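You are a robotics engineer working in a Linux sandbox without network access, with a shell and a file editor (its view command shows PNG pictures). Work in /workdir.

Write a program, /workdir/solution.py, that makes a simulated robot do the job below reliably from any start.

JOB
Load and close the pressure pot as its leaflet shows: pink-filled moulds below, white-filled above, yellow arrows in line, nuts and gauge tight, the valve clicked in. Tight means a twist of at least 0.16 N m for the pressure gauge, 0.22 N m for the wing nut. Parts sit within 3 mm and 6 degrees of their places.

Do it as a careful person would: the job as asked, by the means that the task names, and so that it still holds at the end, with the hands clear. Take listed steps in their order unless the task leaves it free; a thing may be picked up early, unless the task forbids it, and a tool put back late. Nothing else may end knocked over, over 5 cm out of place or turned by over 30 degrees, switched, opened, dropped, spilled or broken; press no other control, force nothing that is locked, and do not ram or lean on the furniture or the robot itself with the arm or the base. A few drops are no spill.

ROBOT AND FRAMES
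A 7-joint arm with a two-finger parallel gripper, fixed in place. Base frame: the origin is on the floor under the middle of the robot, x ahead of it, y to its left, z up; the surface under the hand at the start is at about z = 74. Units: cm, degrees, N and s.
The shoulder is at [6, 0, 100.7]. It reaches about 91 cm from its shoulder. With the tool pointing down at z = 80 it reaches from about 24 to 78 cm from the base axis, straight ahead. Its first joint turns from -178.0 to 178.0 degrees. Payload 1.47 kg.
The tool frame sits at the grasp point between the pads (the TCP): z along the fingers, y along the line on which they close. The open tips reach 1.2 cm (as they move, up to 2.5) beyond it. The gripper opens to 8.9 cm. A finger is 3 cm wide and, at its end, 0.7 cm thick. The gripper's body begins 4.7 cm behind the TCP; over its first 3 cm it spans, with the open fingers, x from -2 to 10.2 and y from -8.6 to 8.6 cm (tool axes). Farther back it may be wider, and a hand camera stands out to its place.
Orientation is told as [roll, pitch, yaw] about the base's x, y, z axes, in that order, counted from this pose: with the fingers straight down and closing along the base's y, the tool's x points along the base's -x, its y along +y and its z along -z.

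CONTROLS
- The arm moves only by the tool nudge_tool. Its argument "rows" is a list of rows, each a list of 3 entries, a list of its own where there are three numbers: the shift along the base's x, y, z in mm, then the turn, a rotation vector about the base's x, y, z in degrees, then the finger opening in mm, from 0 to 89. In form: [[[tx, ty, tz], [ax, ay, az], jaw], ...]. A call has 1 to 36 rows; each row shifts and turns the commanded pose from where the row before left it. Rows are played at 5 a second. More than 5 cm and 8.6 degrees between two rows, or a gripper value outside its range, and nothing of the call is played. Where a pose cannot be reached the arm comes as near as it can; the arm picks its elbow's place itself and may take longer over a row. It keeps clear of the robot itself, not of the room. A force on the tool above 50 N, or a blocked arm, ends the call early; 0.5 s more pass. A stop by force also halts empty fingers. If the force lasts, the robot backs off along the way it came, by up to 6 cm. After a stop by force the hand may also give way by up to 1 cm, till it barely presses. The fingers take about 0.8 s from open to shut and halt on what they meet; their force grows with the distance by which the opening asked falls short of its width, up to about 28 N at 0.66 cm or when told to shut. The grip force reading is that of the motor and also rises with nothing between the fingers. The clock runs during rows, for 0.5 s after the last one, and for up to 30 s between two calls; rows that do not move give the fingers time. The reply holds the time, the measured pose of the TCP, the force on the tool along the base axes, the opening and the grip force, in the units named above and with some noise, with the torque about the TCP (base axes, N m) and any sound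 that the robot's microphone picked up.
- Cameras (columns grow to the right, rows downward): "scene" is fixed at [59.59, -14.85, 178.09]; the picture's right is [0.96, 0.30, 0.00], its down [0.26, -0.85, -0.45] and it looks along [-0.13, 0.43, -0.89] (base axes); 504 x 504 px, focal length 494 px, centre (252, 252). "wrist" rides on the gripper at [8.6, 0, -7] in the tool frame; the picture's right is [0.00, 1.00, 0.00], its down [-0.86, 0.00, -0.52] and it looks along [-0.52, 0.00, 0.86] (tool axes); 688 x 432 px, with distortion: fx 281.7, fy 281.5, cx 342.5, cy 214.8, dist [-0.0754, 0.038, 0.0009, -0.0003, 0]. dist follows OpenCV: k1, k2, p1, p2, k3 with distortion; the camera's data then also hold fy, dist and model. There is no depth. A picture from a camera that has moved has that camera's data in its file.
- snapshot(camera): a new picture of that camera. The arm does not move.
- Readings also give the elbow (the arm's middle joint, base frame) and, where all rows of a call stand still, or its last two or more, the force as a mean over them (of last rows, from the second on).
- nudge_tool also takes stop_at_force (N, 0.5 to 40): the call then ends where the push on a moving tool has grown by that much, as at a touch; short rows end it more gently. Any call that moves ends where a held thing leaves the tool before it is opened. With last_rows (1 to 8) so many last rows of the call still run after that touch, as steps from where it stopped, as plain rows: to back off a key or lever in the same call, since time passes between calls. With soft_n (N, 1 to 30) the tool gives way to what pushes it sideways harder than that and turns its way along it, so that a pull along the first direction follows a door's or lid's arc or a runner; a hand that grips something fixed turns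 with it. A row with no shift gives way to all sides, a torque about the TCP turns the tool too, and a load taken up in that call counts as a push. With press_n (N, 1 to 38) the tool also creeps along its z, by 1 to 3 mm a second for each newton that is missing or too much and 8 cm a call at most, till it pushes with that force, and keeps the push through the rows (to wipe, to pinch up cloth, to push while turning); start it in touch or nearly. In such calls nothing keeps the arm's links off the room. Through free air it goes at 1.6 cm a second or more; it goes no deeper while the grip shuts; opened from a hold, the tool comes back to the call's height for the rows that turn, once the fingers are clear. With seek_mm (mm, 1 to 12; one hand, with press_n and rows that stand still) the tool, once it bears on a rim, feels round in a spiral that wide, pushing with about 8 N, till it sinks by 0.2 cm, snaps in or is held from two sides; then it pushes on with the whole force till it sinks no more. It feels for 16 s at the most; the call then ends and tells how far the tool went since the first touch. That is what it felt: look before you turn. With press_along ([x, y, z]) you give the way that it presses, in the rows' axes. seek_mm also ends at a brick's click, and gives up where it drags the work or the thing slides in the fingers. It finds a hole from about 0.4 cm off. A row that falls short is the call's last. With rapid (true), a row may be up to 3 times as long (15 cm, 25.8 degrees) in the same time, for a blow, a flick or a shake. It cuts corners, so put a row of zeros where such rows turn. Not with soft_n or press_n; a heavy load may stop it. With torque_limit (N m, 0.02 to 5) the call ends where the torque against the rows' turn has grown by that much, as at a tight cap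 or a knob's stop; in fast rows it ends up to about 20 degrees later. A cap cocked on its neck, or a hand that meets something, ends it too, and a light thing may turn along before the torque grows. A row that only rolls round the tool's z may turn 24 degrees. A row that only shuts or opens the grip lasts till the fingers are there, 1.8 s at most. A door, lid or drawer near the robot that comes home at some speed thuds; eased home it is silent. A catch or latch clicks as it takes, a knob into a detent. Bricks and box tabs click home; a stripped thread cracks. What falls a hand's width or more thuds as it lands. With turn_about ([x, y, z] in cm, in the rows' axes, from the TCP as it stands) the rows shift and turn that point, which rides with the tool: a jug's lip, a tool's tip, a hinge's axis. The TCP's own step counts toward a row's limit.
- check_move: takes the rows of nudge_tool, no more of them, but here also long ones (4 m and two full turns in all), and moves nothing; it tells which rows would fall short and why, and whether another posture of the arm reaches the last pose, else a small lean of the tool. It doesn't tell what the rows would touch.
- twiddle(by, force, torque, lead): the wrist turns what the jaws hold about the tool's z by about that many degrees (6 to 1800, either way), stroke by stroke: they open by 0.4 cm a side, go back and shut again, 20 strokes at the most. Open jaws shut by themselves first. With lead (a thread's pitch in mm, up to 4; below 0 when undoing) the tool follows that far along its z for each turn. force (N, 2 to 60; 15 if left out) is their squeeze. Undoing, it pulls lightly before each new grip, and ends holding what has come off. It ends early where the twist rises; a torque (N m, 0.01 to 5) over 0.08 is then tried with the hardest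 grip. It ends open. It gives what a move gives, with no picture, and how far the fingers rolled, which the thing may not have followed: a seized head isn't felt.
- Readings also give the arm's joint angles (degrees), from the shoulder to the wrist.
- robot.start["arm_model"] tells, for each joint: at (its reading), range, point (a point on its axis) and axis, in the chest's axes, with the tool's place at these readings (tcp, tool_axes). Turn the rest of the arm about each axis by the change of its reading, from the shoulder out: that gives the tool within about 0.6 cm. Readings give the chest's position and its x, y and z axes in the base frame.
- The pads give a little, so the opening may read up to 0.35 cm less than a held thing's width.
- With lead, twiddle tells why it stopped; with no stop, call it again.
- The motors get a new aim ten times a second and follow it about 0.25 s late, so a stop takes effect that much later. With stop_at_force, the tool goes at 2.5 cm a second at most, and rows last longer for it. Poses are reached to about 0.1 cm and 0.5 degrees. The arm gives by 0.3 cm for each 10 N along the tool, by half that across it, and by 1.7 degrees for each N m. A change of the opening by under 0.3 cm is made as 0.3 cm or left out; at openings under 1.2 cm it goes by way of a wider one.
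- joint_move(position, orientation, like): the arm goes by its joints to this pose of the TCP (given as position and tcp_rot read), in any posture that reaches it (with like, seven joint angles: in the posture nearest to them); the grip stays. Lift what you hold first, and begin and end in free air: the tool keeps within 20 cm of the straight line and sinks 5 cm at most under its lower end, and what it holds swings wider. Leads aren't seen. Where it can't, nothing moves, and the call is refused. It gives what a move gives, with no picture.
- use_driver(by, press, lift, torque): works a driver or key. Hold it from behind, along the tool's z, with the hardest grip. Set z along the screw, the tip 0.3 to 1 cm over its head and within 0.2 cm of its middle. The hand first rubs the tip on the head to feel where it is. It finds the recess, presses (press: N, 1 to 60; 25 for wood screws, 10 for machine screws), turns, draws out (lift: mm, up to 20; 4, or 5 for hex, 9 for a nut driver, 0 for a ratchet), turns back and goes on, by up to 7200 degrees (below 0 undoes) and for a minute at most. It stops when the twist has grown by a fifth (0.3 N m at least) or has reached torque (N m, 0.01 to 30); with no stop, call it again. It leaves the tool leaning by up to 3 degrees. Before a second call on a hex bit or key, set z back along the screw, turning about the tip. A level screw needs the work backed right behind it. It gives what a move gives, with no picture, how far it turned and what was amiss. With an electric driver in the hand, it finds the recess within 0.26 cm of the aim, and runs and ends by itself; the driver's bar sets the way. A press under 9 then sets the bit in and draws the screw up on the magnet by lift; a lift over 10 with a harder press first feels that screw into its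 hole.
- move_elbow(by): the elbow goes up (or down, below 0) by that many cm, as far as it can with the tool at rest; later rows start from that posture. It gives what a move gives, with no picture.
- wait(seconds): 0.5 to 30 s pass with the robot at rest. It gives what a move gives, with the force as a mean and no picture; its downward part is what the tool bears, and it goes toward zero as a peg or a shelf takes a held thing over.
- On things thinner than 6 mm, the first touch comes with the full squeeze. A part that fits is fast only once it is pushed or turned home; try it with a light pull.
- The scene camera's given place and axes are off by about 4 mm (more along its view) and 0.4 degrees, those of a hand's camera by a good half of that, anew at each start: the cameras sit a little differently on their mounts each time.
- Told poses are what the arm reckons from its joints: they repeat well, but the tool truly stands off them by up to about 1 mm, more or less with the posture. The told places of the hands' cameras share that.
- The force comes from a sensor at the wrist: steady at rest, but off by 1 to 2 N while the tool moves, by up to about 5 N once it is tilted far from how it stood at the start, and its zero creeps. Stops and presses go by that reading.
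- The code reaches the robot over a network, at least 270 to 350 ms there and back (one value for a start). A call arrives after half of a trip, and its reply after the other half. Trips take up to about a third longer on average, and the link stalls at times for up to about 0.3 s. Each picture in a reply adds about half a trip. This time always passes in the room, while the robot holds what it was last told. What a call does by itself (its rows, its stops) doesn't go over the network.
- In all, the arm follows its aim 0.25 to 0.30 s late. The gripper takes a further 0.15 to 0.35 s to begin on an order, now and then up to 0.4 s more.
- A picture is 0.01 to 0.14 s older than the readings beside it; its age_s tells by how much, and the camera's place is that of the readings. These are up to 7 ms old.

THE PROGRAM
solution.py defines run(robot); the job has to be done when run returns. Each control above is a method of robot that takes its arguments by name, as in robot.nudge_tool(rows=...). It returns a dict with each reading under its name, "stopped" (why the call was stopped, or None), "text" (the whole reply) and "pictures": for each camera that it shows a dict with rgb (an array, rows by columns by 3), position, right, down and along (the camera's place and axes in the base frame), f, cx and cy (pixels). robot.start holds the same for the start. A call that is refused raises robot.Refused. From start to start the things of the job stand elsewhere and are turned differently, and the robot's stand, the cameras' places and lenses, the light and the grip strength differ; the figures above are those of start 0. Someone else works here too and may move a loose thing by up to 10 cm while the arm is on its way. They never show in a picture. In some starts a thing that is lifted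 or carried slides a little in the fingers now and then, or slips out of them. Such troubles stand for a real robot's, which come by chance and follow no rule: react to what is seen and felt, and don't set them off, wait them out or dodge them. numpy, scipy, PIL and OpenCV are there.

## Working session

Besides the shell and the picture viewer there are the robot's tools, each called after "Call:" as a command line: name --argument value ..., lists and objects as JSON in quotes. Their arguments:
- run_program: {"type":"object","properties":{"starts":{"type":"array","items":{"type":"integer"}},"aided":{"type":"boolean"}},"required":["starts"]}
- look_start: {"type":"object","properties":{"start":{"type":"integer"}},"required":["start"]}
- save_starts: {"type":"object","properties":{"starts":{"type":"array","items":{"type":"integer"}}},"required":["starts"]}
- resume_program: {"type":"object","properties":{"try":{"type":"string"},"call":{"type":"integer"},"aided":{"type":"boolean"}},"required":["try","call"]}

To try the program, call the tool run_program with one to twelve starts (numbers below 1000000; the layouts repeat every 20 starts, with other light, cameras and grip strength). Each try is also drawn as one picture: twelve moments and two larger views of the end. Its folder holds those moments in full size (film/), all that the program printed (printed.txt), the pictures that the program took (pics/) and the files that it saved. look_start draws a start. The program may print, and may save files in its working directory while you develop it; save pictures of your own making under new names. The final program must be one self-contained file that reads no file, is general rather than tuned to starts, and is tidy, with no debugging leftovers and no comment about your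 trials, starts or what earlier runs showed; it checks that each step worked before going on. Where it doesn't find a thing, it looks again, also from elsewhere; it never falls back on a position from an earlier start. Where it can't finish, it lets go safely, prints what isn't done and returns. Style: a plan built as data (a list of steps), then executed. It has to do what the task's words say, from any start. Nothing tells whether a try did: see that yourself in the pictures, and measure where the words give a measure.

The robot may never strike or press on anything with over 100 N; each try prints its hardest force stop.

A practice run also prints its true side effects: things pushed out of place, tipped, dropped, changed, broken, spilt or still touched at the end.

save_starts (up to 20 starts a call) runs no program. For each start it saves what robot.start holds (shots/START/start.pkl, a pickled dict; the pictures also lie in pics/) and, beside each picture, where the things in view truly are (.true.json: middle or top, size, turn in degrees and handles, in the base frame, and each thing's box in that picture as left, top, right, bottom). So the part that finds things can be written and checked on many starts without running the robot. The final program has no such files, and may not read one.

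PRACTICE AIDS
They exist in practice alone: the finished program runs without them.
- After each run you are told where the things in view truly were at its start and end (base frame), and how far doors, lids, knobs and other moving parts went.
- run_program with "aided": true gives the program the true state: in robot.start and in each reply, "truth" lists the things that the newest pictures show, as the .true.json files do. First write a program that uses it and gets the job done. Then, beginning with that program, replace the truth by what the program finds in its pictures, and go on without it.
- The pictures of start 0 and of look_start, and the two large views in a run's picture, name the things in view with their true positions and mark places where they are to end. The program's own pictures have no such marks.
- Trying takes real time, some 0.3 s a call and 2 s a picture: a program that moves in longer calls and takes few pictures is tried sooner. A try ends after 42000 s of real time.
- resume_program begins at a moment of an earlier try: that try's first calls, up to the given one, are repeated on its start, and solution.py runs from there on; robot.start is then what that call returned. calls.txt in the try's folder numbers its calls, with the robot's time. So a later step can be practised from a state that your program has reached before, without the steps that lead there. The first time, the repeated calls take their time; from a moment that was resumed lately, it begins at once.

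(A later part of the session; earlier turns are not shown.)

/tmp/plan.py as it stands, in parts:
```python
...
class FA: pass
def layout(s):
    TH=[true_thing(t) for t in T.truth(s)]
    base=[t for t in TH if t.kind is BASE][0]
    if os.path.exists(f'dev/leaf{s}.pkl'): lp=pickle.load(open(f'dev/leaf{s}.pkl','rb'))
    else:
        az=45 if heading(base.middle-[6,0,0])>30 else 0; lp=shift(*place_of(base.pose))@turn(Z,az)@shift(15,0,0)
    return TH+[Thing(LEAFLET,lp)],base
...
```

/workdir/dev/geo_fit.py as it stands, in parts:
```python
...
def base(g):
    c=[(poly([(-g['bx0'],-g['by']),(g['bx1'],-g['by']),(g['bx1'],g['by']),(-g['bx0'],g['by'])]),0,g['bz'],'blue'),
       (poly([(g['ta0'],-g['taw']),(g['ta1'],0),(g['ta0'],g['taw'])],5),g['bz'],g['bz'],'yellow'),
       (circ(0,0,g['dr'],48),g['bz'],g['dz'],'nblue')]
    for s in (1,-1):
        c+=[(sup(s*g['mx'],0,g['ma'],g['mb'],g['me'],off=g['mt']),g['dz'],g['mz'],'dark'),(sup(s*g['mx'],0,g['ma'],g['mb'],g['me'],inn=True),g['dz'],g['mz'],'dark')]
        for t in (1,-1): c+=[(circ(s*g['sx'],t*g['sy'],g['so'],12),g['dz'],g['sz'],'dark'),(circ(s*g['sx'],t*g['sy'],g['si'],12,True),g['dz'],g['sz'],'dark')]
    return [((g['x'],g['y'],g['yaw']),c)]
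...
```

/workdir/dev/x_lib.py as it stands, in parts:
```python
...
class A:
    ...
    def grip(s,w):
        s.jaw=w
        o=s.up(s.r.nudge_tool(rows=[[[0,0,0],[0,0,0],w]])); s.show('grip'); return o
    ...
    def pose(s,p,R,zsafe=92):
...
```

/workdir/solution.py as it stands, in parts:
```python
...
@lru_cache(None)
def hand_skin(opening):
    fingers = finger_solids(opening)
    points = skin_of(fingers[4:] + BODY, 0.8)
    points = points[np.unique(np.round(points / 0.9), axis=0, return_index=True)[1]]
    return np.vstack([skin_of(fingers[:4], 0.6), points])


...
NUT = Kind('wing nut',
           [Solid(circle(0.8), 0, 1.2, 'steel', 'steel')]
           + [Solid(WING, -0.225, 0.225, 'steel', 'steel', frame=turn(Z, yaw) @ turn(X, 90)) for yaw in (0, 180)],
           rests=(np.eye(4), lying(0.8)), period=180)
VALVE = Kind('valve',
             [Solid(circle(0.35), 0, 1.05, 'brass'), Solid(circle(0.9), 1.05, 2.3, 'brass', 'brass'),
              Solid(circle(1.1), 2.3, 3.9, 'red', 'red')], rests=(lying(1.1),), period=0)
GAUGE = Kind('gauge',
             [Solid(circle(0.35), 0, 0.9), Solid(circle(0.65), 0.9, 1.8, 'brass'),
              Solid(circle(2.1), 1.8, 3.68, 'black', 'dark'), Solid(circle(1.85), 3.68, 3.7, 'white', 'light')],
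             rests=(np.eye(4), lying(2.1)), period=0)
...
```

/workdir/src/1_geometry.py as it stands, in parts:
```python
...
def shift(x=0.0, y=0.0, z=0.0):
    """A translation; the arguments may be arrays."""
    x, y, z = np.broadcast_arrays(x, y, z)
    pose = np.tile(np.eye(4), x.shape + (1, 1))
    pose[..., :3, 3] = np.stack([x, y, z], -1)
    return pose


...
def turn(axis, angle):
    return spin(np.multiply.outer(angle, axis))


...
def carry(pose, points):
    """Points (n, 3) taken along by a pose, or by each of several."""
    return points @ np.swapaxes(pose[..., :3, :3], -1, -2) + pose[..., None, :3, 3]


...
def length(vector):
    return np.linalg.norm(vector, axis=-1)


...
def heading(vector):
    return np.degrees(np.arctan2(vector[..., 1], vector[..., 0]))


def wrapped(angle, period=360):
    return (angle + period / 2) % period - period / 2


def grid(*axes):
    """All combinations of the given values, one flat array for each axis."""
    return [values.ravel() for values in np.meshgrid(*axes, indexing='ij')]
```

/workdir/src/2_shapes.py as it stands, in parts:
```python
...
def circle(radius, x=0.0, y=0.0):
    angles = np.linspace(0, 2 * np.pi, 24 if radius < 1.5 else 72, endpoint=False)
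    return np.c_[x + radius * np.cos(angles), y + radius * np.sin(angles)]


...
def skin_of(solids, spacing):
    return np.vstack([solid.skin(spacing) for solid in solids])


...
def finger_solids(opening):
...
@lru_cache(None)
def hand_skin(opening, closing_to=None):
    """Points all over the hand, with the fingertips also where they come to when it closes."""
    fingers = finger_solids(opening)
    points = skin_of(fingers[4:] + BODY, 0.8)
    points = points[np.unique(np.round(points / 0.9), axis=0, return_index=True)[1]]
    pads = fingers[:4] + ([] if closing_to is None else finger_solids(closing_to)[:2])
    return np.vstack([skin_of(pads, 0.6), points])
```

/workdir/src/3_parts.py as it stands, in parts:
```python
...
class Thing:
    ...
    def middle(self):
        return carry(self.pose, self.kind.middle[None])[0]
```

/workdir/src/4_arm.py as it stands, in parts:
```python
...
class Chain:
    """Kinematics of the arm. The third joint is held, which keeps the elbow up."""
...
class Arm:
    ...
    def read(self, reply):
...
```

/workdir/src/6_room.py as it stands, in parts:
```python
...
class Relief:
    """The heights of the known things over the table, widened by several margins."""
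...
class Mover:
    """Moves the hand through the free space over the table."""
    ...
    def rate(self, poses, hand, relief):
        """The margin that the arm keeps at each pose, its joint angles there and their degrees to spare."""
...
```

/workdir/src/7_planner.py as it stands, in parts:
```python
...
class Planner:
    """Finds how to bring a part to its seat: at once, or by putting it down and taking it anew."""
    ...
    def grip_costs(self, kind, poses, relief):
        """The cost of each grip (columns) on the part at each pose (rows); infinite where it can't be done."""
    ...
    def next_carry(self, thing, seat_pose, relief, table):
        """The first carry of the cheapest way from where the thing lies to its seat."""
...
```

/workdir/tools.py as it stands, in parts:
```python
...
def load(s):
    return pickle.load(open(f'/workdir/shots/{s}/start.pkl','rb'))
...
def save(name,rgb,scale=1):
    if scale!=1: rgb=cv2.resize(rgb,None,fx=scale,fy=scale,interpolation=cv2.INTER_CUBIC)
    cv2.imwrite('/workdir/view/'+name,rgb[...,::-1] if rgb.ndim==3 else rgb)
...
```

```bash
cd /workdir; cat src/6_room.py src/7_planner.py src/8_scene.py
```

```text
# ---------------------------------------------------------------- free space

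class Relief:
    """The heights of the known things over the table, widened by several margins."""

    CELL, STEP = 0.2, 0.125
    CORNER, SIZE = np.array([-50.0, -90.0]), (900, 1100)
    MARGINS = (0.0, 0.3, 0.7, 1.5, 3.0)

    def __init__(self, things):
        heights = np.zeros(self.SIZE, np.uint8)
        for thing in things:
            points = carry(thing.pose, thing.kind.skin)
            levels = np.clip(np.round((points[:, 2] - TABLE) / self.STEP), 1, 220).astype(np.uint8)
            np.maximum.at(heights, self.cells(points), levels)
        self.layers = []
        for margin in self.MARGINS:
            size = 2 * int(np.ceil(margin / self.CELL)) + 1
            wide = cv2.dilate(heights, cv2.getStructuringElement(cv2.MORPH_ELLIPSE, (size, size)))
            self.layers.append(np.where(wide > 0, wide + np.uint8(margin / self.STEP), 0))

    def cells(self, points):
        index = ((points[..., :2] - self.CORNER) / self.CELL).astype(np.int32)
        return np.clip(index[..., 0], 0, self.SIZE[0] - 1), np.clip(index[..., 1], 0, self.SIZE[1] - 1)

    def margin(self, points):
        """The widest margin that each set of points (n, m, 3) keeps; -1 where it would touch."""
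        result = np.full(len(points), -1.0)
        cells, levels = self.cells(points), (points[..., 2] - TABLE) / self.STEP
        for margin, layer in zip(self.MARGINS, self.layers):
            result[np.all(levels > layer[cells] + 0.7, 1)] = margin
        return result


BALL = np.vstack([[0, 0, -1.0], np.c_[circle(0.7)[::3], np.full(8, -0.7)], np.c_[circle(1.0)[::2], np.zeros(12)]])


def link_points(chain, joints):
    """Points under the wrist and the forearm."""
    places = chain.forward(joints)[1]
    centres = np.stack([places[:, 6], places[:, 5], (places[:, 5] * 2 + places[:, 3]) / 3], 1)
    return (centres[:, :, None] + 5.5 * BALL).reshape(len(joints), -1, 3)


class Mover:
    """Moves the hand through the free space over the table."""

    def __init__(self, arm):
        self.arm, self.chain = arm, arm.chain

    def rate(self, poses, hand, relief):
        """The margin that the arm keeps at each pose, its joint angles there and their degrees to spare."""
        joints, spare = self.chain.solve(poses)
        margin = np.full(len(poses), -1.0)
        for batch in np.array_split(np.flatnonzero(spare > 8), len(poses) // 400 + 1):
            if len(batch):
                points = np.concatenate([carry(poses[batch], hand), link_points(self.chain, joints[batch])], 1)
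                margin[batch] = relief.margin(points)
        return margin, joints, spare

    def ascents(self, pose, joints, heights):
        """For each height, a pose over this one that the arm reaches (drawn in if need be), or None."""
        level, pull = grid(heights, [0, 3, 6, 10, 15])
        inward = unit((self.chain.shoulder - place_of(pose)) * [1, 1, 0])
        poses = shift(pull * inward[0], pull * inward[1], np.maximum(level - pose[2, 3], 0)) @ pose
        solved, spare = self.chain.solve(poses, joints)
        good = (spare > 3).reshape(len(heights), -1)
        first = np.arange(len(heights)) * good.shape[1] + good.argmax(1)
        return [(poses[i], solved[i]) if ok else None for i, ok in zip(first, good.any(1))]

    def way_up(self, pose, top):
        """Poses from a low pose to one over it, straight up at first."""
        knee = raised(pose, min(top[2, 3] - pose[2, 3], 3.0))
        legs = [self.arm.steps_to(a, b, 2.0) for a, b in ((pose, knee), (knee, top)) if apart(a, b) > 0.01]
        return np.concatenate([[pose]] + legs)

    def route(self, goal, relief, body):
        """The lowest way up, across by the joints, and down on which the points `body` keep well clear."""
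        joints, spare = self.chain.solve(goal[None])
        if spare[0] < 0:
            raise Trouble('the place is out of reach')
        heights, best = TABLE + np.arange(8, 40, 2.0), None
        for up, down in zip(self.ascents(self.arm.aim, self.arm.joints, heights), self.ascents(goal, joints[0], heights)):
            if up is None or down is None:
                continue
            rise, fall = self.way_up(self.arm.aim, up[0]), self.way_up(goal, down[0])
            path = np.linspace(up[1], down[1], int(np.abs(up[1] - down[1]).max() / 2) + 8)
            points = np.concatenate([carry(self.chain.forward(path)[0], body), link_points(self.chain, path)], 1)
            margin = min(relief.margin(points).min(), points[..., 2].min() - TABLE)
            slanted = [pose for way in (rise, fall) for pose in way if length(place_of(pose - way[0])[:2]) > 0.1]
            if slanted:
                margin = min(margin, 2 * relief.margin(carry(np.array(slanted), body)).min())
            if best is None or margin > best[0]:
                best = margin, rise[1:], down, fall[-2::-1]
            if margin >= 1.5:
                break
        if best is None or best[0] < 0.3:
            raise Trouble('there is no free way for the arm')
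        return best[1:]

    def travel(self, goal, relief, opening=None, load=None):
        """Takes the hand to the goal: empty, with the jaws going to `opening`, or with the points `load` in it."""
        arm = self.arm
        body = hand_skin(round(arm.width, 1) if opening is None else max(opening, arm.jaw))
        rise, (top, joints), fall = self.route(goal, relief, body if load is None else np.vstack([body, load]))
        done = arm.follow(rise)
        if done and opening is not None and opening > arm.jaw:
            arm.set_jaw(opening)
        done = done and arm.swing(top, joints)
        if done and opening is not None and opening < arm.jaw:
            arm.set_jaw(opening)
        if not (done and arm.follow(fall, stop_at_force=12)):
            raise Trouble(arm.stopped)

    def viewpoint(self, target, distance, relief, slant=0, side=0):
        """A free pose from which the wrist camera sees the target, about `slant` degrees off the vertical
        and turned about `side` degrees from the outward direction."""
        outward = heading(target - self.chain.shoulder)
        yaw, lean, scale = grid(np.arange(-150, 151, 15), [-30, -15, 0, 15, 30], [1, 1.2, 1.5])
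        poses = turn(Z, outward + 180 + yaw) @ turn(Y, 31 - lean) @ HAND_DOWN
        cameras = poses @ CAMERA
        poses[:, :3, 3] = target - cameras[:, :3, 2] * distance * scale[:, None] - place_of(cameras)
        margin, _, spare = self.rate(poses, hand_skin(WIDE_OPEN), relief)
        cost = np.abs(yaw - side) / 60 + np.abs(lean - slant) / 20 + 4 * (scale - 1) + 10 / np.maximum(spare, 1)
        cost[(margin < 3) | (poses[:, 2, 3] < TABLE + 5)] = np.inf
        if not np.isfinite(cost.min()):
            raise Trouble('there is no place to look from')
        return poses[cost.argmin()]


# ---------------------------------------------------------------- choosing grips

Carry = namedtuple('Carry', 'cost grip goal final')
CARRY_COST = 3.0


class Planner:
    """Finds how to bring a part to its seat: at once, or by putting it down and taking it anew."""

    def __init__(self, mover):
        self.mover = mover

    def grip_costs(self, kind, poses, relief):
        """The cost of each grip (columns) on the part at each pose (rows); infinite where it can't be done."""
        tools = poses[:, None] @ np.array([grip.pose for grip in kind.grips])
        usable = (tools[..., 2, 2] < -0.42) & (np.abs(tools[..., 2, 1]) < 0.3)
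        costs = np.full(usable.shape, np.inf)
        jaws = [(grip.opening, grip.width) for grip in kind.grips]
        for pair in set(jaws):
            chosen = usable & np.array([jaw == pair for jaw in jaws])
            if chosen.any():
                margin, joints, spare = self.mover.rate(tools[chosen], hand_skin(*pair), relief)
                tight = np.interp(margin, Relief.MARGINS, (3.0, 1.0, 0.3, 0.0, 0.0))
                awkward = 12 / np.maximum(spare, 1) + np.abs(joints[:, 4]) / 120
                costs[chosen] = np.where(margin < 0, np.inf, tight + awkward)
        return costs

    def free_spots(self, kind, relief, table):
        """A few roomy spots on the table, well within reach."""
        points = np.c_[tuple(grid(np.arange(-20, 80, 2.0), np.arange(-60, 80, 2.0)))]
        reach = length(points - self.mover.chain.shoulder[:2])
        depth = np.array([cv2.pointPolygonTest(table, point.tolist(), True) for point in points])
        low, tall = (cv2.distanceTransform((relief.layers[0] * relief.STEP <= height).astype(np.uint8), cv2.DIST_L2, 3)
                     [relief.cells(points)] * relief.CELL for height in (0, 4))
        worth = np.minimum(low, 9) + np.minimum(tall, 20) / 2 + np.minimum(depth, 10) - np.abs(reach - 52) / 3
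        worth[(low < kind.radius + 1) | (depth < kind.radius * 0.7)] = -np.inf
        spots = []
        while len(spots) < 3 and np.isfinite(worth.max()):
            spots.append(points[worth.argmax()])
            worth[length(points - spots[-1]) < 7] = -np.inf
        return spots

    def next_carry(self, thing, seat_pose, relief, table):
        """The first carry of the cheapest way from where the thing lies to its seat."""
        kind = thing.kind
        own = np.array([grip.cost for grip in kind.grips]) + CARRY_COST
        here = self.grip_costs(kind, thing.pose[None], relief)[0] + own
        seats = seat_pose @ turn(Z, np.arange(0, 360, kind.period or 15))
        seated = self.grip_costs(kind, seats, relief) + [0 if grip.final else np.inf for grip in kind.grips]
        options = [(here + seated, seats, True)]
        spots = self.free_spots(kind, relief, table) if (here + seated).min() > 3 * CARRY_COST else []
        if spots:
            stages = np.concatenate([shift(*spot, TABLE) @ turn(Z, np.arange(0, 360, 20)) @ rest @ shift(*-kind.middle * [1, 1, 0])
                                     for spot in spots for rest in kind.stages])
            staged = self.grip_costs(kind, stages, relief)
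            to_go = (staged + own + seated.min(0)).min(1)
            for _ in range(2):
                to_go = np.minimum(to_go, (staged + own + (staged + to_go[:, None]).min(0)).min(1))
            options.append((here + staged + to_go[:, None], stages, False))
        costs, goals, final = min(options, key=lambda option: option[0].min())
        goal, grip = np.unravel_index(costs.argmin(), costs.shape)
        return Carry(costs[goal, grip], kind.grips[grip], goals[goal], final)


# ---------------------------------------------------------------- keeping track of things

INVENTORY = ((BASE, 1), (LEAFLET, 1), (LID, 1), (SHELF, 1), (SEAL, 1), (BARREL, 1), (MOULD, 4), (GAUGE, 1), (VALVE, 1),
             (NUT, 4), (BLOCK, 1))
WORK_AREA = (-25, -60), (105, 100)
IN_BLOCK = 0.9


class Scene:
    """Where things are, and the looking that keeps this true."""

    def __init__(self, arm, mover):
        self.arm, self.mover, self.eye, self.table = arm, mover, None, None
        self.things = [Thing(kind) for kind, count in INVENTORY for _ in range(count)]
        self.base = self.things[0]

    def known(self, *left_out):
        return [thing for thing in self.things if thing.pose is not None and thing not in left_out]

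    def loose(self, kind):
        return [thing for thing in self.things if thing.kind is kind and not thing.seat]

    def pot(self):
        return [self.base] + [thing for thing in self.things if thing.seat]

    def relief(self, *left_out):
        return Relief(self.known(*left_out))

    def view(self):
        return View(self.arm.picture(), self.eye, self.arm.width)

    def look(self, target, distance, slant=0, side=0):
        """Takes the empty hand to where its camera sees the target."""
        relief = self.relief()
        self.mover.travel(self.mover.viewpoint(target, distance, relief, slant, side), relief, opening=WIDE_OPEN)
        return self.view()

    def overview(self, reach=51, bearing=0):
        """Pictures of the whole table, from an arc high over it."""
        pictures = []
        for angle in np.arange(-30, 96, 25) + bearing:
            pose = (shift(*self.mover.chain.shoulder[:2]) @ turn(Z, angle) @ shift(reach, 0, TABLE + 32)
                    @ turn(Z, 180) @ turn(Y, 31) @ HAND_DOWN)
            self.mover.travel(pose, self.relief(), opening=WIDE_OPEN)
            pictures.append(self.arm.picture())
        self.eye = self.eye or Eye(pictures)
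        return [View(picture, self.eye, WIDE_OPEN) for picture in pictures]

    def search_table(self, wanted):
        """Finds the wanted things anywhere on the table, looking again from elsewhere if need be."""
        for reach, bearing in ((51, 0), (60, 12), (42, -12)):
            wanted = self.find(wanted, self.overview(reach, bearing), *WORK_AREA, 0.4)
            if not wanted:
                break
        return wanted

    def taken(self, candidate, others):
        """Whether another thing is known to be where the candidate would be."""
        return any(length(carry(other.pose, other.kind.rough_skin)[:, :2] - candidate.middle[:2]).min() < 0.7
                   for other in others if {candidate.kind, other.kind} != {GAUGE, BLOCK})

    def settle(self, kind, pose, views):
        """Fits a thing that rests on the table, or a gauge that may stand in the drilled block."""
        floors = (0, IN_BLOCK) if kind is GAUGE and pose[2, 2] > 0.9 else (0,)
        fits = [fit_edges(kind, raised(pose, floor), views, reaches=(5, 3, 2, 2)) for floor in floors]
        return max(fits, key=lambda fit: fit.support)

    def find(self, wanted, views, low, high, cell):
        """Looks for the wanted things in a part of the table, and gives those that are not there."""
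        top, missing = TopMap(views, low, high, cell), list(wanted)
        for kind, count in INVENTORY:
            if not any(thing.kind is kind for thing in missing) or kind is LEAFLET and self.base in missing:
                continue
            yaws = heading(self.base.middle - self.mover.chain.shoulder) + np.arange(-60, 61, 3) if kind is LEAFLET else None
            candidates = []
            for score, pose in top.search(kind, count + 2, yaws=yaws):
                fit = self.settle(kind, pose, views)
                candidates.append((score * fit.support, Thing(kind, fit.pose)))
            for worth, candidate in sorted(candidates, key=lambda pair: -pair[0]):
                seekers = [thing for thing in missing if thing.kind is kind]
                if seekers and worth > 0.22 and not self.taken(candidate, self.known(*missing)):
                    thing = min(seekers, key=lambda t: 0 if t.pose is None else length(t.middle - candidate.middle))
                    self.adopt(thing, candidate.pose, views)
                    missing.remove(thing)
        return missing

    def adopt(self, thing, pose, views):
        if thing.pose is None or apart(thing.pose, pose) > 1:
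            thing.pinkness = 0.0
        thing.pose = pose
        if thing.kind is MOULD:
            fills = carry(pose, np.vstack([np.c_[circle(0.6, 0, y), np.full(24, 1.6)] for y in FILLS]))
            thing.pinkness = max([thing.pinkness] + [view.share('pink', fills) or 0 for view in views])

    def survey(self):
        """Finds all things, and the part of the table that they span."""
        missing = [thing for thing in self.search_table(self.things) if thing.kind is not BLOCK]
        if missing:
            raise Trouble('could not find: ' + ', '.join(thing.kind.name for thing in missing))
        points = np.vstack([carry(thing.pose, thing.kind.rough_skin) for thing in self.known()])
        self.table = cv2.convexHull(points[points[:, 2] < TABLE + 2, :2].astype(np.float32))

    def calibrate(self):
        """Measures the base from several sides, and with it how the camera sits on the hand."""
        for _ in range(3):
            self.locate(self.base)
            views = [self.look(place_of(self.base.pose) + 2 * Z, distance, slant, side) for slant, side, distance in
                     ((0, 0, 27), (30, -90, 27), (30, 90, 27), (-15, 45, 25), (30, 0, 24))]
            fit = fit_edges(BASE, self.base.pose, views, (1, 1, 0.1, 0.1, 0.1, 10), None, (8, 6, 4, 2.5, 2, 2), True)
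            if fit.support > 0.8:
                self.base.pose = fit.pose
                return
            self.eye.mount = np.eye(4)
        raise Trouble('could not measure the base')

    def gone(self, thing, view):
        """Whether the view shows that a thing is no longer where it was."""
        view = view.without(other for other in self.known(thing) if other.middle[2] > thing.middle[2] + 0.3)
        if view.share('table', thing.middle[None]) is None:
            return False
        fit = fit_edges(thing.kind, thing.pose, [view], (0.3, 0.3, 0.1, 0, 0, 4), reaches=(4, 2))
        return fit.samples > 30 and fit.support < 0.25

    def locate(self, thing):
        """Measures a loose thing from close by, and makes sure of its neighbours. Searches if it has moved."""
        for side in (0, 60, -60, 30):
            expected = thing.middle
            view = self.look(expected, 16 + 0.9 * thing.kind.radius, abs(side) / 4, side)
            near = [other for other in self.known(thing) if length(other.middle - expected) < 14 + other.kind.radius]
            moved = [other for other in near if not other.seat and other.kind is not LEAFLET and self.gone(other, view)]
            span = 12 + thing.kind.radius
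            missing = self.find([thing] + moved, [view], expected - span, expected + span, 0.2)
            if missing:
                missing = self.search_table(missing)
                if thing in missing:
                    break
            elif length(thing.middle - expected) < 3:
                return
        raise Trouble(f'could not find the {thing.kind.name}')
```

View /workdir/start0/pics/000_scene.png

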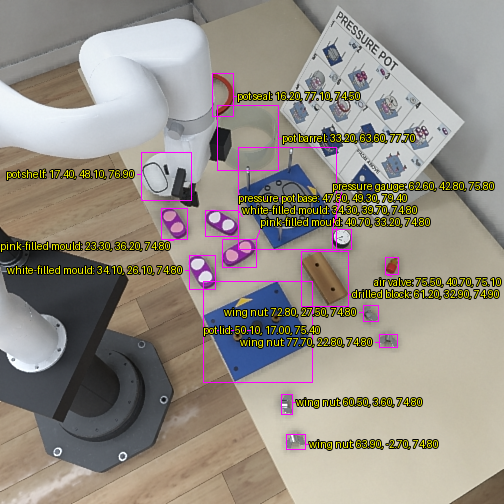

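```bash
cd /workdir; cat /tmp/plan.py; echo ------; cat dev/v; echo ------; cat dev/truth.py; echo ------; cat dev/data.py; echo -----; cat tools.py; echo -----; cat dev/collect.py; cat dev/src.py; cat dev/lg.sh
```

```text
exec(open('dev/truth.py').read())
import os
class FA: pass
def layout(s):
    TH=[true_thing(t) for t in T.truth(s)]
    base=[t for t in TH if t.kind is BASE][0]
    if os.path.exists(f'dev/leaf{s}.pkl'): lp=pickle.load(open(f'dev/leaf{s}.pkl','rb'))
    else:
        az=45 if heading(base.middle-[6,0,0])>30 else 0; lp=shift(*place_of(base.pose))@turn(Z,az)@shift(15,0,0)
    return TH+[Thing(LEAFLET,lp)],base
SE=[(MOULD,(3.3,0,1.72)),(MOULD,(-3.3,0,1.72)),(SHELF,(0,0,1.72)),(MOULD,(3.3,0,4.72)),(MOULD,(-3.3,0,4.72)),(BARREL,(0,0,1.15)),(SEAL,(0,0,7.95)),(LID,(0,0,9.05))]+[(NUT,(x,y,10.4)) for x,y in STUDS]+[(VALVE,(0,4.6,10.4)),(GAUGE,(0,-4.6,10.4))]
for s in STARTS:
    t0=time.time(); a=FA(); a.chain=Chain(T.load(s)); pl=Planner(Mover(a)); TH,base=layout(s)
    P=np.vstack([carry(t.pose,t.kind.rough_skin) for t in TH]); table=cv2.convexHull(P[P[:,2]<76,:2].astype(np.float32)); out=[]
    for k,p in SE:
        t=[t for t in TH if t.kind is k and not t.seat][0]; rel=Relief([o for o in TH if o is not t]); o=k.name[0]
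        for i in range(5):
            c=pl.next_carry(t,base.pose@shift(*p),rel,table)
            if i==0: o+='%.0f'%c.cost if np.isfinite(c.cost) else '!!!'
            if not np.isfinite(c.cost): break
            tl=[angle_between((q@c.grip.pose)[:3,2],-Z) for q in (t.pose,c.goal)]
            if max(tl)>1 or i or not c.final: o+=':%.0f'%tl[0]+('>%.0f'%tl[1] if abs(tl[0]-tl[1])>3 else '')
            t.pose=c.goal
            if c.final: break
        t.pose=base.pose@shift(p[0],p[1],p[2]-(.8 if k is NUT else 0)); t.seat=1; out.append(o)
    print(s,'%.0fs'%(time.time()-t0),' '.join(out))
------
#!/bin/bash
# run python from stdin with dev imports; old views are removed first
rm -f /workdir/view/*.png; cd /workdir
( echo "import sys,time,pickle,glob; sys.path[:0]=['/workdir/dev','/workdir']"; echo "from src import *"; echo "import tools as T"; cat ) > /tmp/v_$$.py; python3 /tmp/v_$$.py
------
KIND_OF={'pressure pot base':BASE,'pink-filled mould':MOULD,'white-filled mould':MOULD,'pot shelf':SHELF,'pot barrel':BARREL,'pot seal':SEAL,'pot lid':LID,'wing nut':NUT,'air valve':VALVE,'pressure gauge':GAUGE,'drilled block':BLOCK}
def true_thing(t):
    k=KIND_OF[t['name']]
    if k is BLOCK: R=turn(Z,t['yaw'])
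    elif k in (NUT,VALVE,GAUGE): R=turn(Z,t['yaw'])@turn(X,t['tilt'])
    else: R=turn(Z,t['yaw']-90)
    return Thing(k,shift(*t['centre'])@R@shift(*-k.middle))
------
import glob,pickle
exec(open('/workdir/dev/truth.py').read())
DATA={int(f.split('start')[1].split('/')[0]):pickle.load(open(f,'rb')) for f in sorted(glob.glob('/workdir/runs/01[34]_*/data.pkl'))}
def things_in(p,kind=None): return [true_thing(t) for t in p['truth'] if t['name'] in KIND_OF and (kind is None or KIND_OF[t['name']] is kind)]
def all_things(s,names=('survey','scene')):
    seen={}
    for p in DATA[s]:
        if p['name'] in names:
            for t in things_in(p): seen[(t.kind.name,)+tuple(np.round(t.middle[:2]/1.5))]=t
    return list(seen.values())
def views_of(s):
    D=[p for p in DATA[s] if p['name']!='scene']
    eye=Eye([p for p in D if p['name']=='survey']); V=[]
    for p in D:
        v=View(p,eye,p['w']); v.name=p['name']; V.append(v)
    return eye,V
def err(kind,pose,things):
    t=Thing(kind,pose); c=[o for o in things if o.kind is kind]
    if not c: return np.r_[99,99,99,99]
    o=min(c,key=lambda o:length(o.middle-t.middle))
    if kind.period==0: a=angle_between(o.pose[:3,2],pose[:3,2])
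    else: a=min((rotation_vector(pose@turn(Z,k)@inverse(o.pose)) for k in range(0,360,kind.period)),key=length); a=a[2] if length(a)<20 else length(a)
    return np.r_[t.middle-o.middle,a]
def overlay(view,items,gain=1.3,k=2):
    im=cv2.resize(np.clip(view.picture['rgb']*gain,0,255).astype(np.uint8),None,fx=k,fy=k,interpolation=cv2.INTER_CUBIC)
    for kind,pose in items:
        P,f,n,w=trace_edges(kind,pose,view,2)
        if not len(P): continue
        u=view.project(carry(pose,P)); m=np.abs(((u-f)*n).sum(1))
        for a,b,c in zip(u,w,m): cv2.circle(im,tuple(np.round((a+.5)*k-.5).astype(int).tolist()),1 if k>2 else 0,(0,255,0) if b>.5 and c<1.2 else (255,0,0),-1)
    return im
def crop(im,view,point,r,k=2):
    x,y=((view.project(np.array([point]))[0]+.5)*k).astype(int); im=cv2.copyMakeBorder(im,r,r,r,r,cv2.BORDER_CONSTANT); return im[max(y,0):y+2*r,max(x,0):x+2*r]
def calibrated(s):
    eye,V=views_of(s); TH=all_things(s); B=[v for v in V if v.name=='base']
    b=[t for t in TH if t.kind is BASE][0].pose
    pose,sup,_=fit_edges(BASE,b,B,play=(1,1,.1,.1,.1,10),reaches=(8,6,4,2.5,2,2),calibrate=True)
    return eye,V,TH,pose,sup
def regress(kind,obs,solids=None):
    from scipy.spatial import cKDTree
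    for i,so in enumerate(kind.solids):
        if not so.edge or (solids and i not in solids): continue
        sub=Kind('x',[so]); sub.radius=kind.radius; E=edges_of(sub); tree=cKDTree(E.points); G={}
        for pose,v in obs:
            P,f,n,w=trace_edges(sub,pose,v,3)
            if not len(P): continue
            j=tree.query(P)[1]; L=carry(inverse(so.frame),P); O=E.outward[j]@so.frame[:3,:3]; O[:,2]=0; O=unit(O)@so.frame[:3,:3].T
            u=v.project(carry(pose,P)); J=[((v.project(carry(pose,P+.01*d))-u)*n).sum(1)/.01 for d in (O,so.frame[:3,2])]
            r=((f-u)*n).sum(1); inner=np.zeros(len(P),bool)
            if so.hole is not None: inner=inside(so.outline,L[:,:2]+.05*(O@so.frame[:3,:3])[:,:2])
            for a in range(len(P)):
                if w[a]>.5: G.setdefault(('in' if inner[a] else 'out','top' if abs(L[a,2]-so.z1)<1e-3 else 'bot' if abs(L[a,2]-so.z0)<1e-3 else 'side'),[]).append((J[0][a],J[1][a],r[a]))
        out=[]
        for k,g in sorted(G.items()):
            g=np.array(g); x=np.zeros(2)
            if len(g)<30: continue
            for _ in range(8):
                w=1/(1+((g[:,2]-g[:,:2]@x)/.5)**2); x=np.linalg.solve((g[:,:2].T*w)@g[:,:2]+np.eye(2)*30,(g[:,:2].T*w)@g[:,2])
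            out.append('%s-%s n%d dr%.2f dz%.2f s%.2f'%(*k,len(g),*x,np.median(np.abs(g[:,2]-g[:,:2]@x))))
        print(kind.name[:5],i,' | '.join(out))
def closeups(s,kind,V):
    for v in V:
        if v.name==kind.name:
            c=place_of(v.camera)+v.camera[:3,2]*(v.camera[2,3]-75)/-v.camera[2,2]; h=kind.radius+3
            yield v,TopMap([v],c-h,c+h,.2).search(kind)[0]
-----
import pickle, json, numpy as np, cv2
def load(s):
    return pickle.load(open(f'/workdir/shots/{s}/start.pkl','rb'))
def truth(s):
    out={}
    L=[]
    for c in ('scene','wrist'):
        for t in json.load(open(f'/workdir/shots/{s}/pics/000_{c}.true.json'))['things']:
            k=(t['name'],tuple(t['centre']))
            if k not in out: out[k]=t
    return list(out.values())
def save(name,rgb,scale=1):
    if scale!=1: rgb=cv2.resize(rgb,None,fx=scale,fy=scale,interpolation=cv2.INTER_CUBIC)
    cv2.imwrite('/workdir/view/'+name,rgb[...,::-1] if rgb.ndim==3 else rgb)
def ray(pic,uv):
    uv=np.atleast_2d(np.array(uv,float))
    K=np.array([[pic['f'],0,pic['cx']],[0,pic.get('fy',pic['f']),pic['cy']],[0,0,1]])
    n=cv2.undistortPoints(uv[:,None],K,np.array(pic.get('dist',[0,0,0,0,0]),float))[:,0]
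    return n[:,:1]*np.array(pic['right'])+n[:,1:]*np.array(pic['down'])+np.array(pic['along'])
def hit(pic,uv,z):
    d=ray(pic,uv); p=np.array(pic['position'])
    return p+d*((z-p[2])/d[:,2])[:,None]
def P(run,name):
    import glob
    d=glob.glob(f'/workdir/runs/{run:03d}_*')[0]
    return pickle.load(open(f'{d}/{name}.pkl','rb'))
def grid(ims,n):
    h=max(i.shape[0] for i in ims); w=max(i.shape[1] for i in ims)
    ims=[cv2.copyMakeBorder(i,0,h-i.shape[0],0,w-i.shape[1],cv2.BORDER_CONSTANT) for i in ims]
    while len(ims)%n: ims.append(ims[0]*0)
    return np.vstack([np.hstack(ims[i:i+n]) for i in range(0,len(ims),n)])
def proj(pic,X):
    X=np.asarray(X,float); d=X-np.array(pic['position'])
    z=d@np.array(pic['along']); x=d@np.array(pic['right'])/z; y=d@np.array(pic['down'])/z
    k1,k2,p1,p2,k3=pic.get('dist',[0]*5); r=x*x+y*y; g=1+k1*r+k2*r*r+k3*r**3
    return np.stack([pic['cx']+pic['f']*(x*g+2*p1*x*y+p2*(r+2*x*x)),pic['cy']+pic.get('fy',pic['f'])*(y*g+p1*(r+2*y*y)+2*p2*x*y)],-1)
def ortho(pic,c,ex,ey,half=(10,10),ppc=35,gain=1.4,step=1):
    u=np.arange(-half[0]*ppc,half[0]*ppc+1)/ppc; v=np.arange(half[1]*ppc,-half[1]*ppc-1,-1)/ppc
    U,V=np.meshgrid(u,v); X=np.array(c,float)+U[...,None]*np.array(ex)+V[...,None]*np.array(ey)
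    uv=proj(pic,X).astype(np.float32)
    im=np.clip(cv2.remap(pic['rgb'],uv[...,0],uv[...,1],cv2.INTER_CUBIC)*gain,0,255).astype(np.uint8)
    if step:
      for i in np.arange(-int(half[0]),int(half[0])+.01,step):
        for j in np.arange(-int(half[1]),int(half[1])+.01,step):
            cv2.circle(im,(int(round((half[0]+i)*ppc)),int(round((half[1]-j)*ppc))),2 if i==0 or j==0 else 1,(0,255,0),-1)
    return im
def dirs(a):
    a=np.radians(a); return np.array([np.cos(a),np.sin(a),0]),np.array([-np.sin(a),np.cos(a),0])
-----
import pickle
def run(robot):
    arm=Arm(robot); mv=Mover(arm); out=[]; seen={}
    def snap(name,cam='wrist'):
        o=robot.snapshot(camera=cam); p=dict(o['pictures'][cam]); p.update(name=name,tool=arm.pose,w=arm.width,camera=cam); out.append(p)
        for t in o['truth']:
            if t['name'] in KIND_OF: seen[(t['name'],round(t['centre'][0]/1.5),round(t['centre'][1]/1.5))]=t
        p['truth']=o['truth']
    for az in (-30,-5,20,45,70,95):
        p=shift(6,0,0)@turn(Z,az)@shift(51,0,106)@turn(Z,180)@turn(Y,31)@HAND_DOWN
        q,s=arm.chain.solve(p[None]); arm.swing(p,q[0]); snap('survey')
        if az in(-30,95): snap('scene','scene')
    th=[true_thing(t) for t in seen.values()]
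    base=[t for t in th if t.kind is BASE][0]; blk=[t for t in th if t.kind is BLOCK][0]
    u=blk.pose[:3,1]*np.sign(blk.pose[:3,1]@(base.middle-[6,0,0]))
    c=place_of(base.pose)+u*14
    leaf=[Thing(LEAFLET,shift(*c)@turn(Z,heading(u))@shift(0,y,0)) for y in(-6,6)]
    rel=Relief(th+leaf)
    def look(name,tgt,d,**k):
        try: mv.travel(mv.viewpoint(tgt,d,rel,**k),rel); snap(name)
        except (Trouble,robot.Refused) as e: print(name,e)
    for slant,side,d in((0,0,27),(30,-90,27),(30,90,27),(-15,45,25),(30,0,24)): look('base',place_of(base.pose)+[0,0,2],d,slant=slant,side=side)
    done=set()
    for t in sorted(th,key=lambda t:-heading(t.middle)):
        if t.kind in (BASE,BLOCK) or t.kind in done: continue
        if t.kind in (PINK_MOULD,WHITE_MOULD): done.add(t.kind)
        look(t.kind.name,t.middle,16+t.kind.radius*.9)
        if t.kind in (NUT,BARREL,VALVE): look(t.kind.name,t.middle,16+t.kind.radius*.9,slant=15,side=60)
    pickle.dump(out,open('data.pkl','wb'))
import glob,sys
sys.path.insert(0,'/workdir')
for f in sorted(glob.glob('/workdir/src/*.py')): exec(compile(open(f).read(),f,'exec'))
#!/bin/bash
sed -E 's/"stopped in row ([0-9]+): the force on the tool changed by as much as was asked[^"]*"/STOP\1/; s/wing nut/N/g; s/, /,/g' /workdir/runs/$1*/log.txt
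```

```bash
cd /workdir; df -h . | tail -1; python3 - <<'E'
import re
p='src/2_shapes.py'; s=open(p).read()
s=s.replace('''def hand_skin(opening, closing_to=None):
    """Points all over the hand, with the fingertips also where they come to when it closes."""''','''def hand_skin(opening):
    """Points all over the hand, closest on the fingertips."""''')
s=s.replace('''    pads = fingers[:4] + ([] if closing_to is None else finger_solids(closing_to)[:2])
    return np.vstack([skin_of(pads, 0.6), points])''','''    return np.vstack([skin_of(fingers[:4], 0.6), points])''')
open(p,'w').write(s)
p='src/7_planner.py'; s=open(p).read()
a=s.index('    def grip_costs'); b=s.index('    def free_spots')
s=s[:a]+'''    def grip_costs(self, grips, poses, relief):
        """The cost of each grip (columns) on a part at each pose (rows); infinite where it can't be done."""
        tools = poses[:, None] @ np.array([grip.pose for grip in grips])
        usable = (tools[..., 2, 2] < -0.42) & (np.abs(tools[..., 2, 1]) < 0.3)
        costs = np.full(usable.shape, np.inf)
        openings = np.array([grip.opening for grip in grips])
        for opening in np.unique(openings):
            chosen = usable & (openings == opening)
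            if chosen.any():
                margin, joints, spare = self.mover.rate(tools[chosen], hand_skin(opening), relief)
                tight = np.interp(margin, Relief.MARGINS, (3.0, 1.0, 0.3, 0.0, 0.0))
                awkward = 12 / np.maximum(spare, 1) + np.abs(joints[:, 4]) / 120
                costs[chosen] = np.where(margin < 0, np.inf, tight + awkward)
        return costs

'''+s[b:]
s=s.replace('grip_costs(kind, ','grip_costs(kind.grips, ').replace('def next_carry(self, thing, seat_pose, relief, table)','def next_carry(self, thing, seats, relief, table)')
s=s.replace("        seats = seat_pose @ turn(Z, np.arange(0, 360, kind.period or 15))\n","").replace('from where the thing lies to its seat."""','from where the thing lies to one of the poses `seats`."""')
open(p,'w').write(s)
p='/tmp/plan.py'; s=open(p).read()
s=s.replace("pl.next_carry(t,base.pose@shift(*p),rel,table)","pl.next_carry(t,base.pose@shift(*p)@turn(Z,np.arange(0,360,15 if k is NUT else k.period or 15)),rel,table)")
open(p,'w').write(s)
E
cp /tmp/plan.py dev/plan.py; (echo "STARTS=range(20)"; cat dev/plan.py) | dev/v
```

```text
/dev/vda        252G  2.1G   80G   3% /
0 3s m7 m7 s3 m7 m7 b4 s5 l3 w12:0:60>30:15 w13:20:60>30:0 w12:0:60>30:0 w!!! v5:31>60 g4
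1 3s m7 m8:15 s3 m7 m7 b4 s4 l4 w10:60>30:0 w12:0:60>30:0 w12:0:60>30:0 w12:0:60>30:0 v5:46 g4
2 3s m7 m6 s4 m7 m7 b4 s4 l3 w12:0:60>30:0 w9:60>30:0 w15:60:60>30:0 w12:0:60>30:0 v5:31>60 g4:30
3 3s m7 m6 s3 m7 m7 b4 s4 l3 w12:0:60>30:0 w11:60>30:0 w!!! w10:60>30:0 v5:31>60 g4
4 3s m7 m7 s3 m7 m7 b4 s5 l4 w9:60>30:0 w9:60>30:0 w10:60>30:0 w9:60>30:0 v5:31>60 g4
5 3s m7 m7 s3 m7 m7 b4 s4 l3 w12:0:60>30:0 w12:0:60>30:0 w9:60>30:0 w11:60>30:0 v5:31>60 g4
6 4s m7 m7:15 s3 m7 m8 b4 s4 l3 w9:60>30:0 w13:25:60>30:0 w13:0:60>30:0 w12:0:60>30:0 v!!! g4
7 4s m7 m7 s3 m7 m7 b4 s4 l3 w13:0:60>30:15 w8:60>30:0 w13:0:60>30:15 w9:60>30:0 v5:31>60 g4:30
8 4s m7 m6 s3 m7 m7 b4 s4 l3 w9:60>30:0 w12:0:60>30:15 w10:60>30:0 w12:0:60>30:15 v10:20:30>60 g4
9 4s m7 m7 s3 m7 m7 b4 s4 l3 w9:60>30:0 w8:60>30:0 w12:0:60>30:0 w!!! v!!! g4
10 4s m7 m6 s3 m7 m7 b4 s4 l3 w12:0:60>30:0 w12:0:60>30:0 w13:20:60>30:0 w13:0:60>30:0 v11:35:30>60 g4
11 4s m7 m7 s3 m7 m7 b4 s5 l3 w12:0:60>30:0 w9:60>30:0 w9:60>30:0 w12:0:60>30:0 v5:31>60 g5:30
12 4s m7 m6 s3 m7 m8 b4 s4 l3 w12:0:60>30:0 w12:0:60>30:0 w12:0:60>30:0 w12:0:60>30:0 v5:31>60 g4
13 4s m7 m13:20:0 s3 m7 m7 b4 s4 l3 w9:60>30:0 w13:0:60>30:15 w!!! w12:0:60>30:0 v5:31>60 g9:2:30>60
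14 4s m6 m6 s3 m7 m7 b4 s4 l3 w9:60>30:0 w12:0:60>30:0 w13:25:60>30:0 w12:0:60>30:0 v5:31>60 g4:30
15 4s m7 m6 s3 m7 m7 b4 s4 l3 w12:0:60>30:0 w13:25:60>30:0 w9:60>30:0 w13:20:60>30:0 v10:20:45 g4
16 4s m7 m7 s3 m7 m7 b4 s4 l3 w8:60>30:0 w13:0:60>30:15 w12:0:60>30:0 w14:0:60>30:0 v6:31>60 g4
17 3s m7 m8 s3 m7 m7 b4 s6:20 l4 w10:60>30:0 w12:0:60>30:0 w10:60>30:0 w10:60>30:0 v5:31>60 g4
18 3s m6 m7 s4 m7 m7 b4 s4 l3 w10:60>30:0 w9:60>30:0 w12:0:60>30:0 w9:60>30:0 v5:31>60 g4
19 3s m7 m7 s3 m7 m7 b4 s4 l3 w12:0:60>30:0 w9:60>30:0 w12:0:60>30:0 w8:60>30:0 v6:46 g4
```

```bash
cd /workdir; (echo "STARTS=[]"; cat dev/plan.py; cat <<'E'
ims=[]
for s in (0,3,6,9,13):
    a=FA(); a.chain=Chain(T.load(s)); pl=Planner(Mover(a)); TH,base=layout(s)
    im=np.full((520,520,3),255,np.uint8); px=lambda p:(np.c_[260-(p[:,1]-base.middle[1])*6,200-(p[:,0]-base.middle[0])*6]).astype(int)
    for t in TH:
        for q in px(carry(t.pose,t.kind.rough_skin)): cv2.circle(im,tuple(q.tolist()),1,(0,0,0),-1)
    for t in TH:
        if t.kind in (NUT,VALVE,GAUGE):
            c=pl.grip_costs(t.kind.grips,t.pose[None],Relief([o for o in TH if o is not t]))[0]
            c2=pl.grip_costs(t.kind.grips,t.pose[None],Relief([]))[0]
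            if np.isfinite(c).sum()<3:
                print(s,t.kind.name,t.middle.round(1),'r',length(t.middle[:2]).round(1),'from shoulder',length(t.middle[:2]-[6,0]).round(1),'axis-out',round(wrapped(heading(t.pose[:3,2])-heading(t.middle-[6,0,0]))),np.isfinite(c).sum(),np.isfinite(c2).sum(),os.path.exists(f'dev/leaf{s}.pkl'))
                cv2.circle(im,tuple(px(t.middle[None])[0].tolist()),20,(255,0,0),2)
    cv2.putText(im,str(s),(5,20),0,.8,(0,0,255),2); ims.append(im)
T.save('a.png',T.grid(ims,3),.8)
E
) | dev/v
```

```text
0 wing nut [77.7 22.8 74.8] r 81.0 from shoulder 75.2 axis-out -106 0 0 False
6 valve [51.4 41.1 75.1] r 65.8 from shoulder 61.2 axis-out 33 2 17 False
9 valve [49.9 52.3 75.1] r 72.3 from shoulder 68.3 axis-out 31 2 13 True
9 wing nut [84.7 30.3 74.8] r 90.0 from shoulder 84.3 axis-out -119 0 0 True
13 wing nut [77.  17.  74.8] r 78.9 from shoulder 73.0 axis-out 83 0 0 True
```

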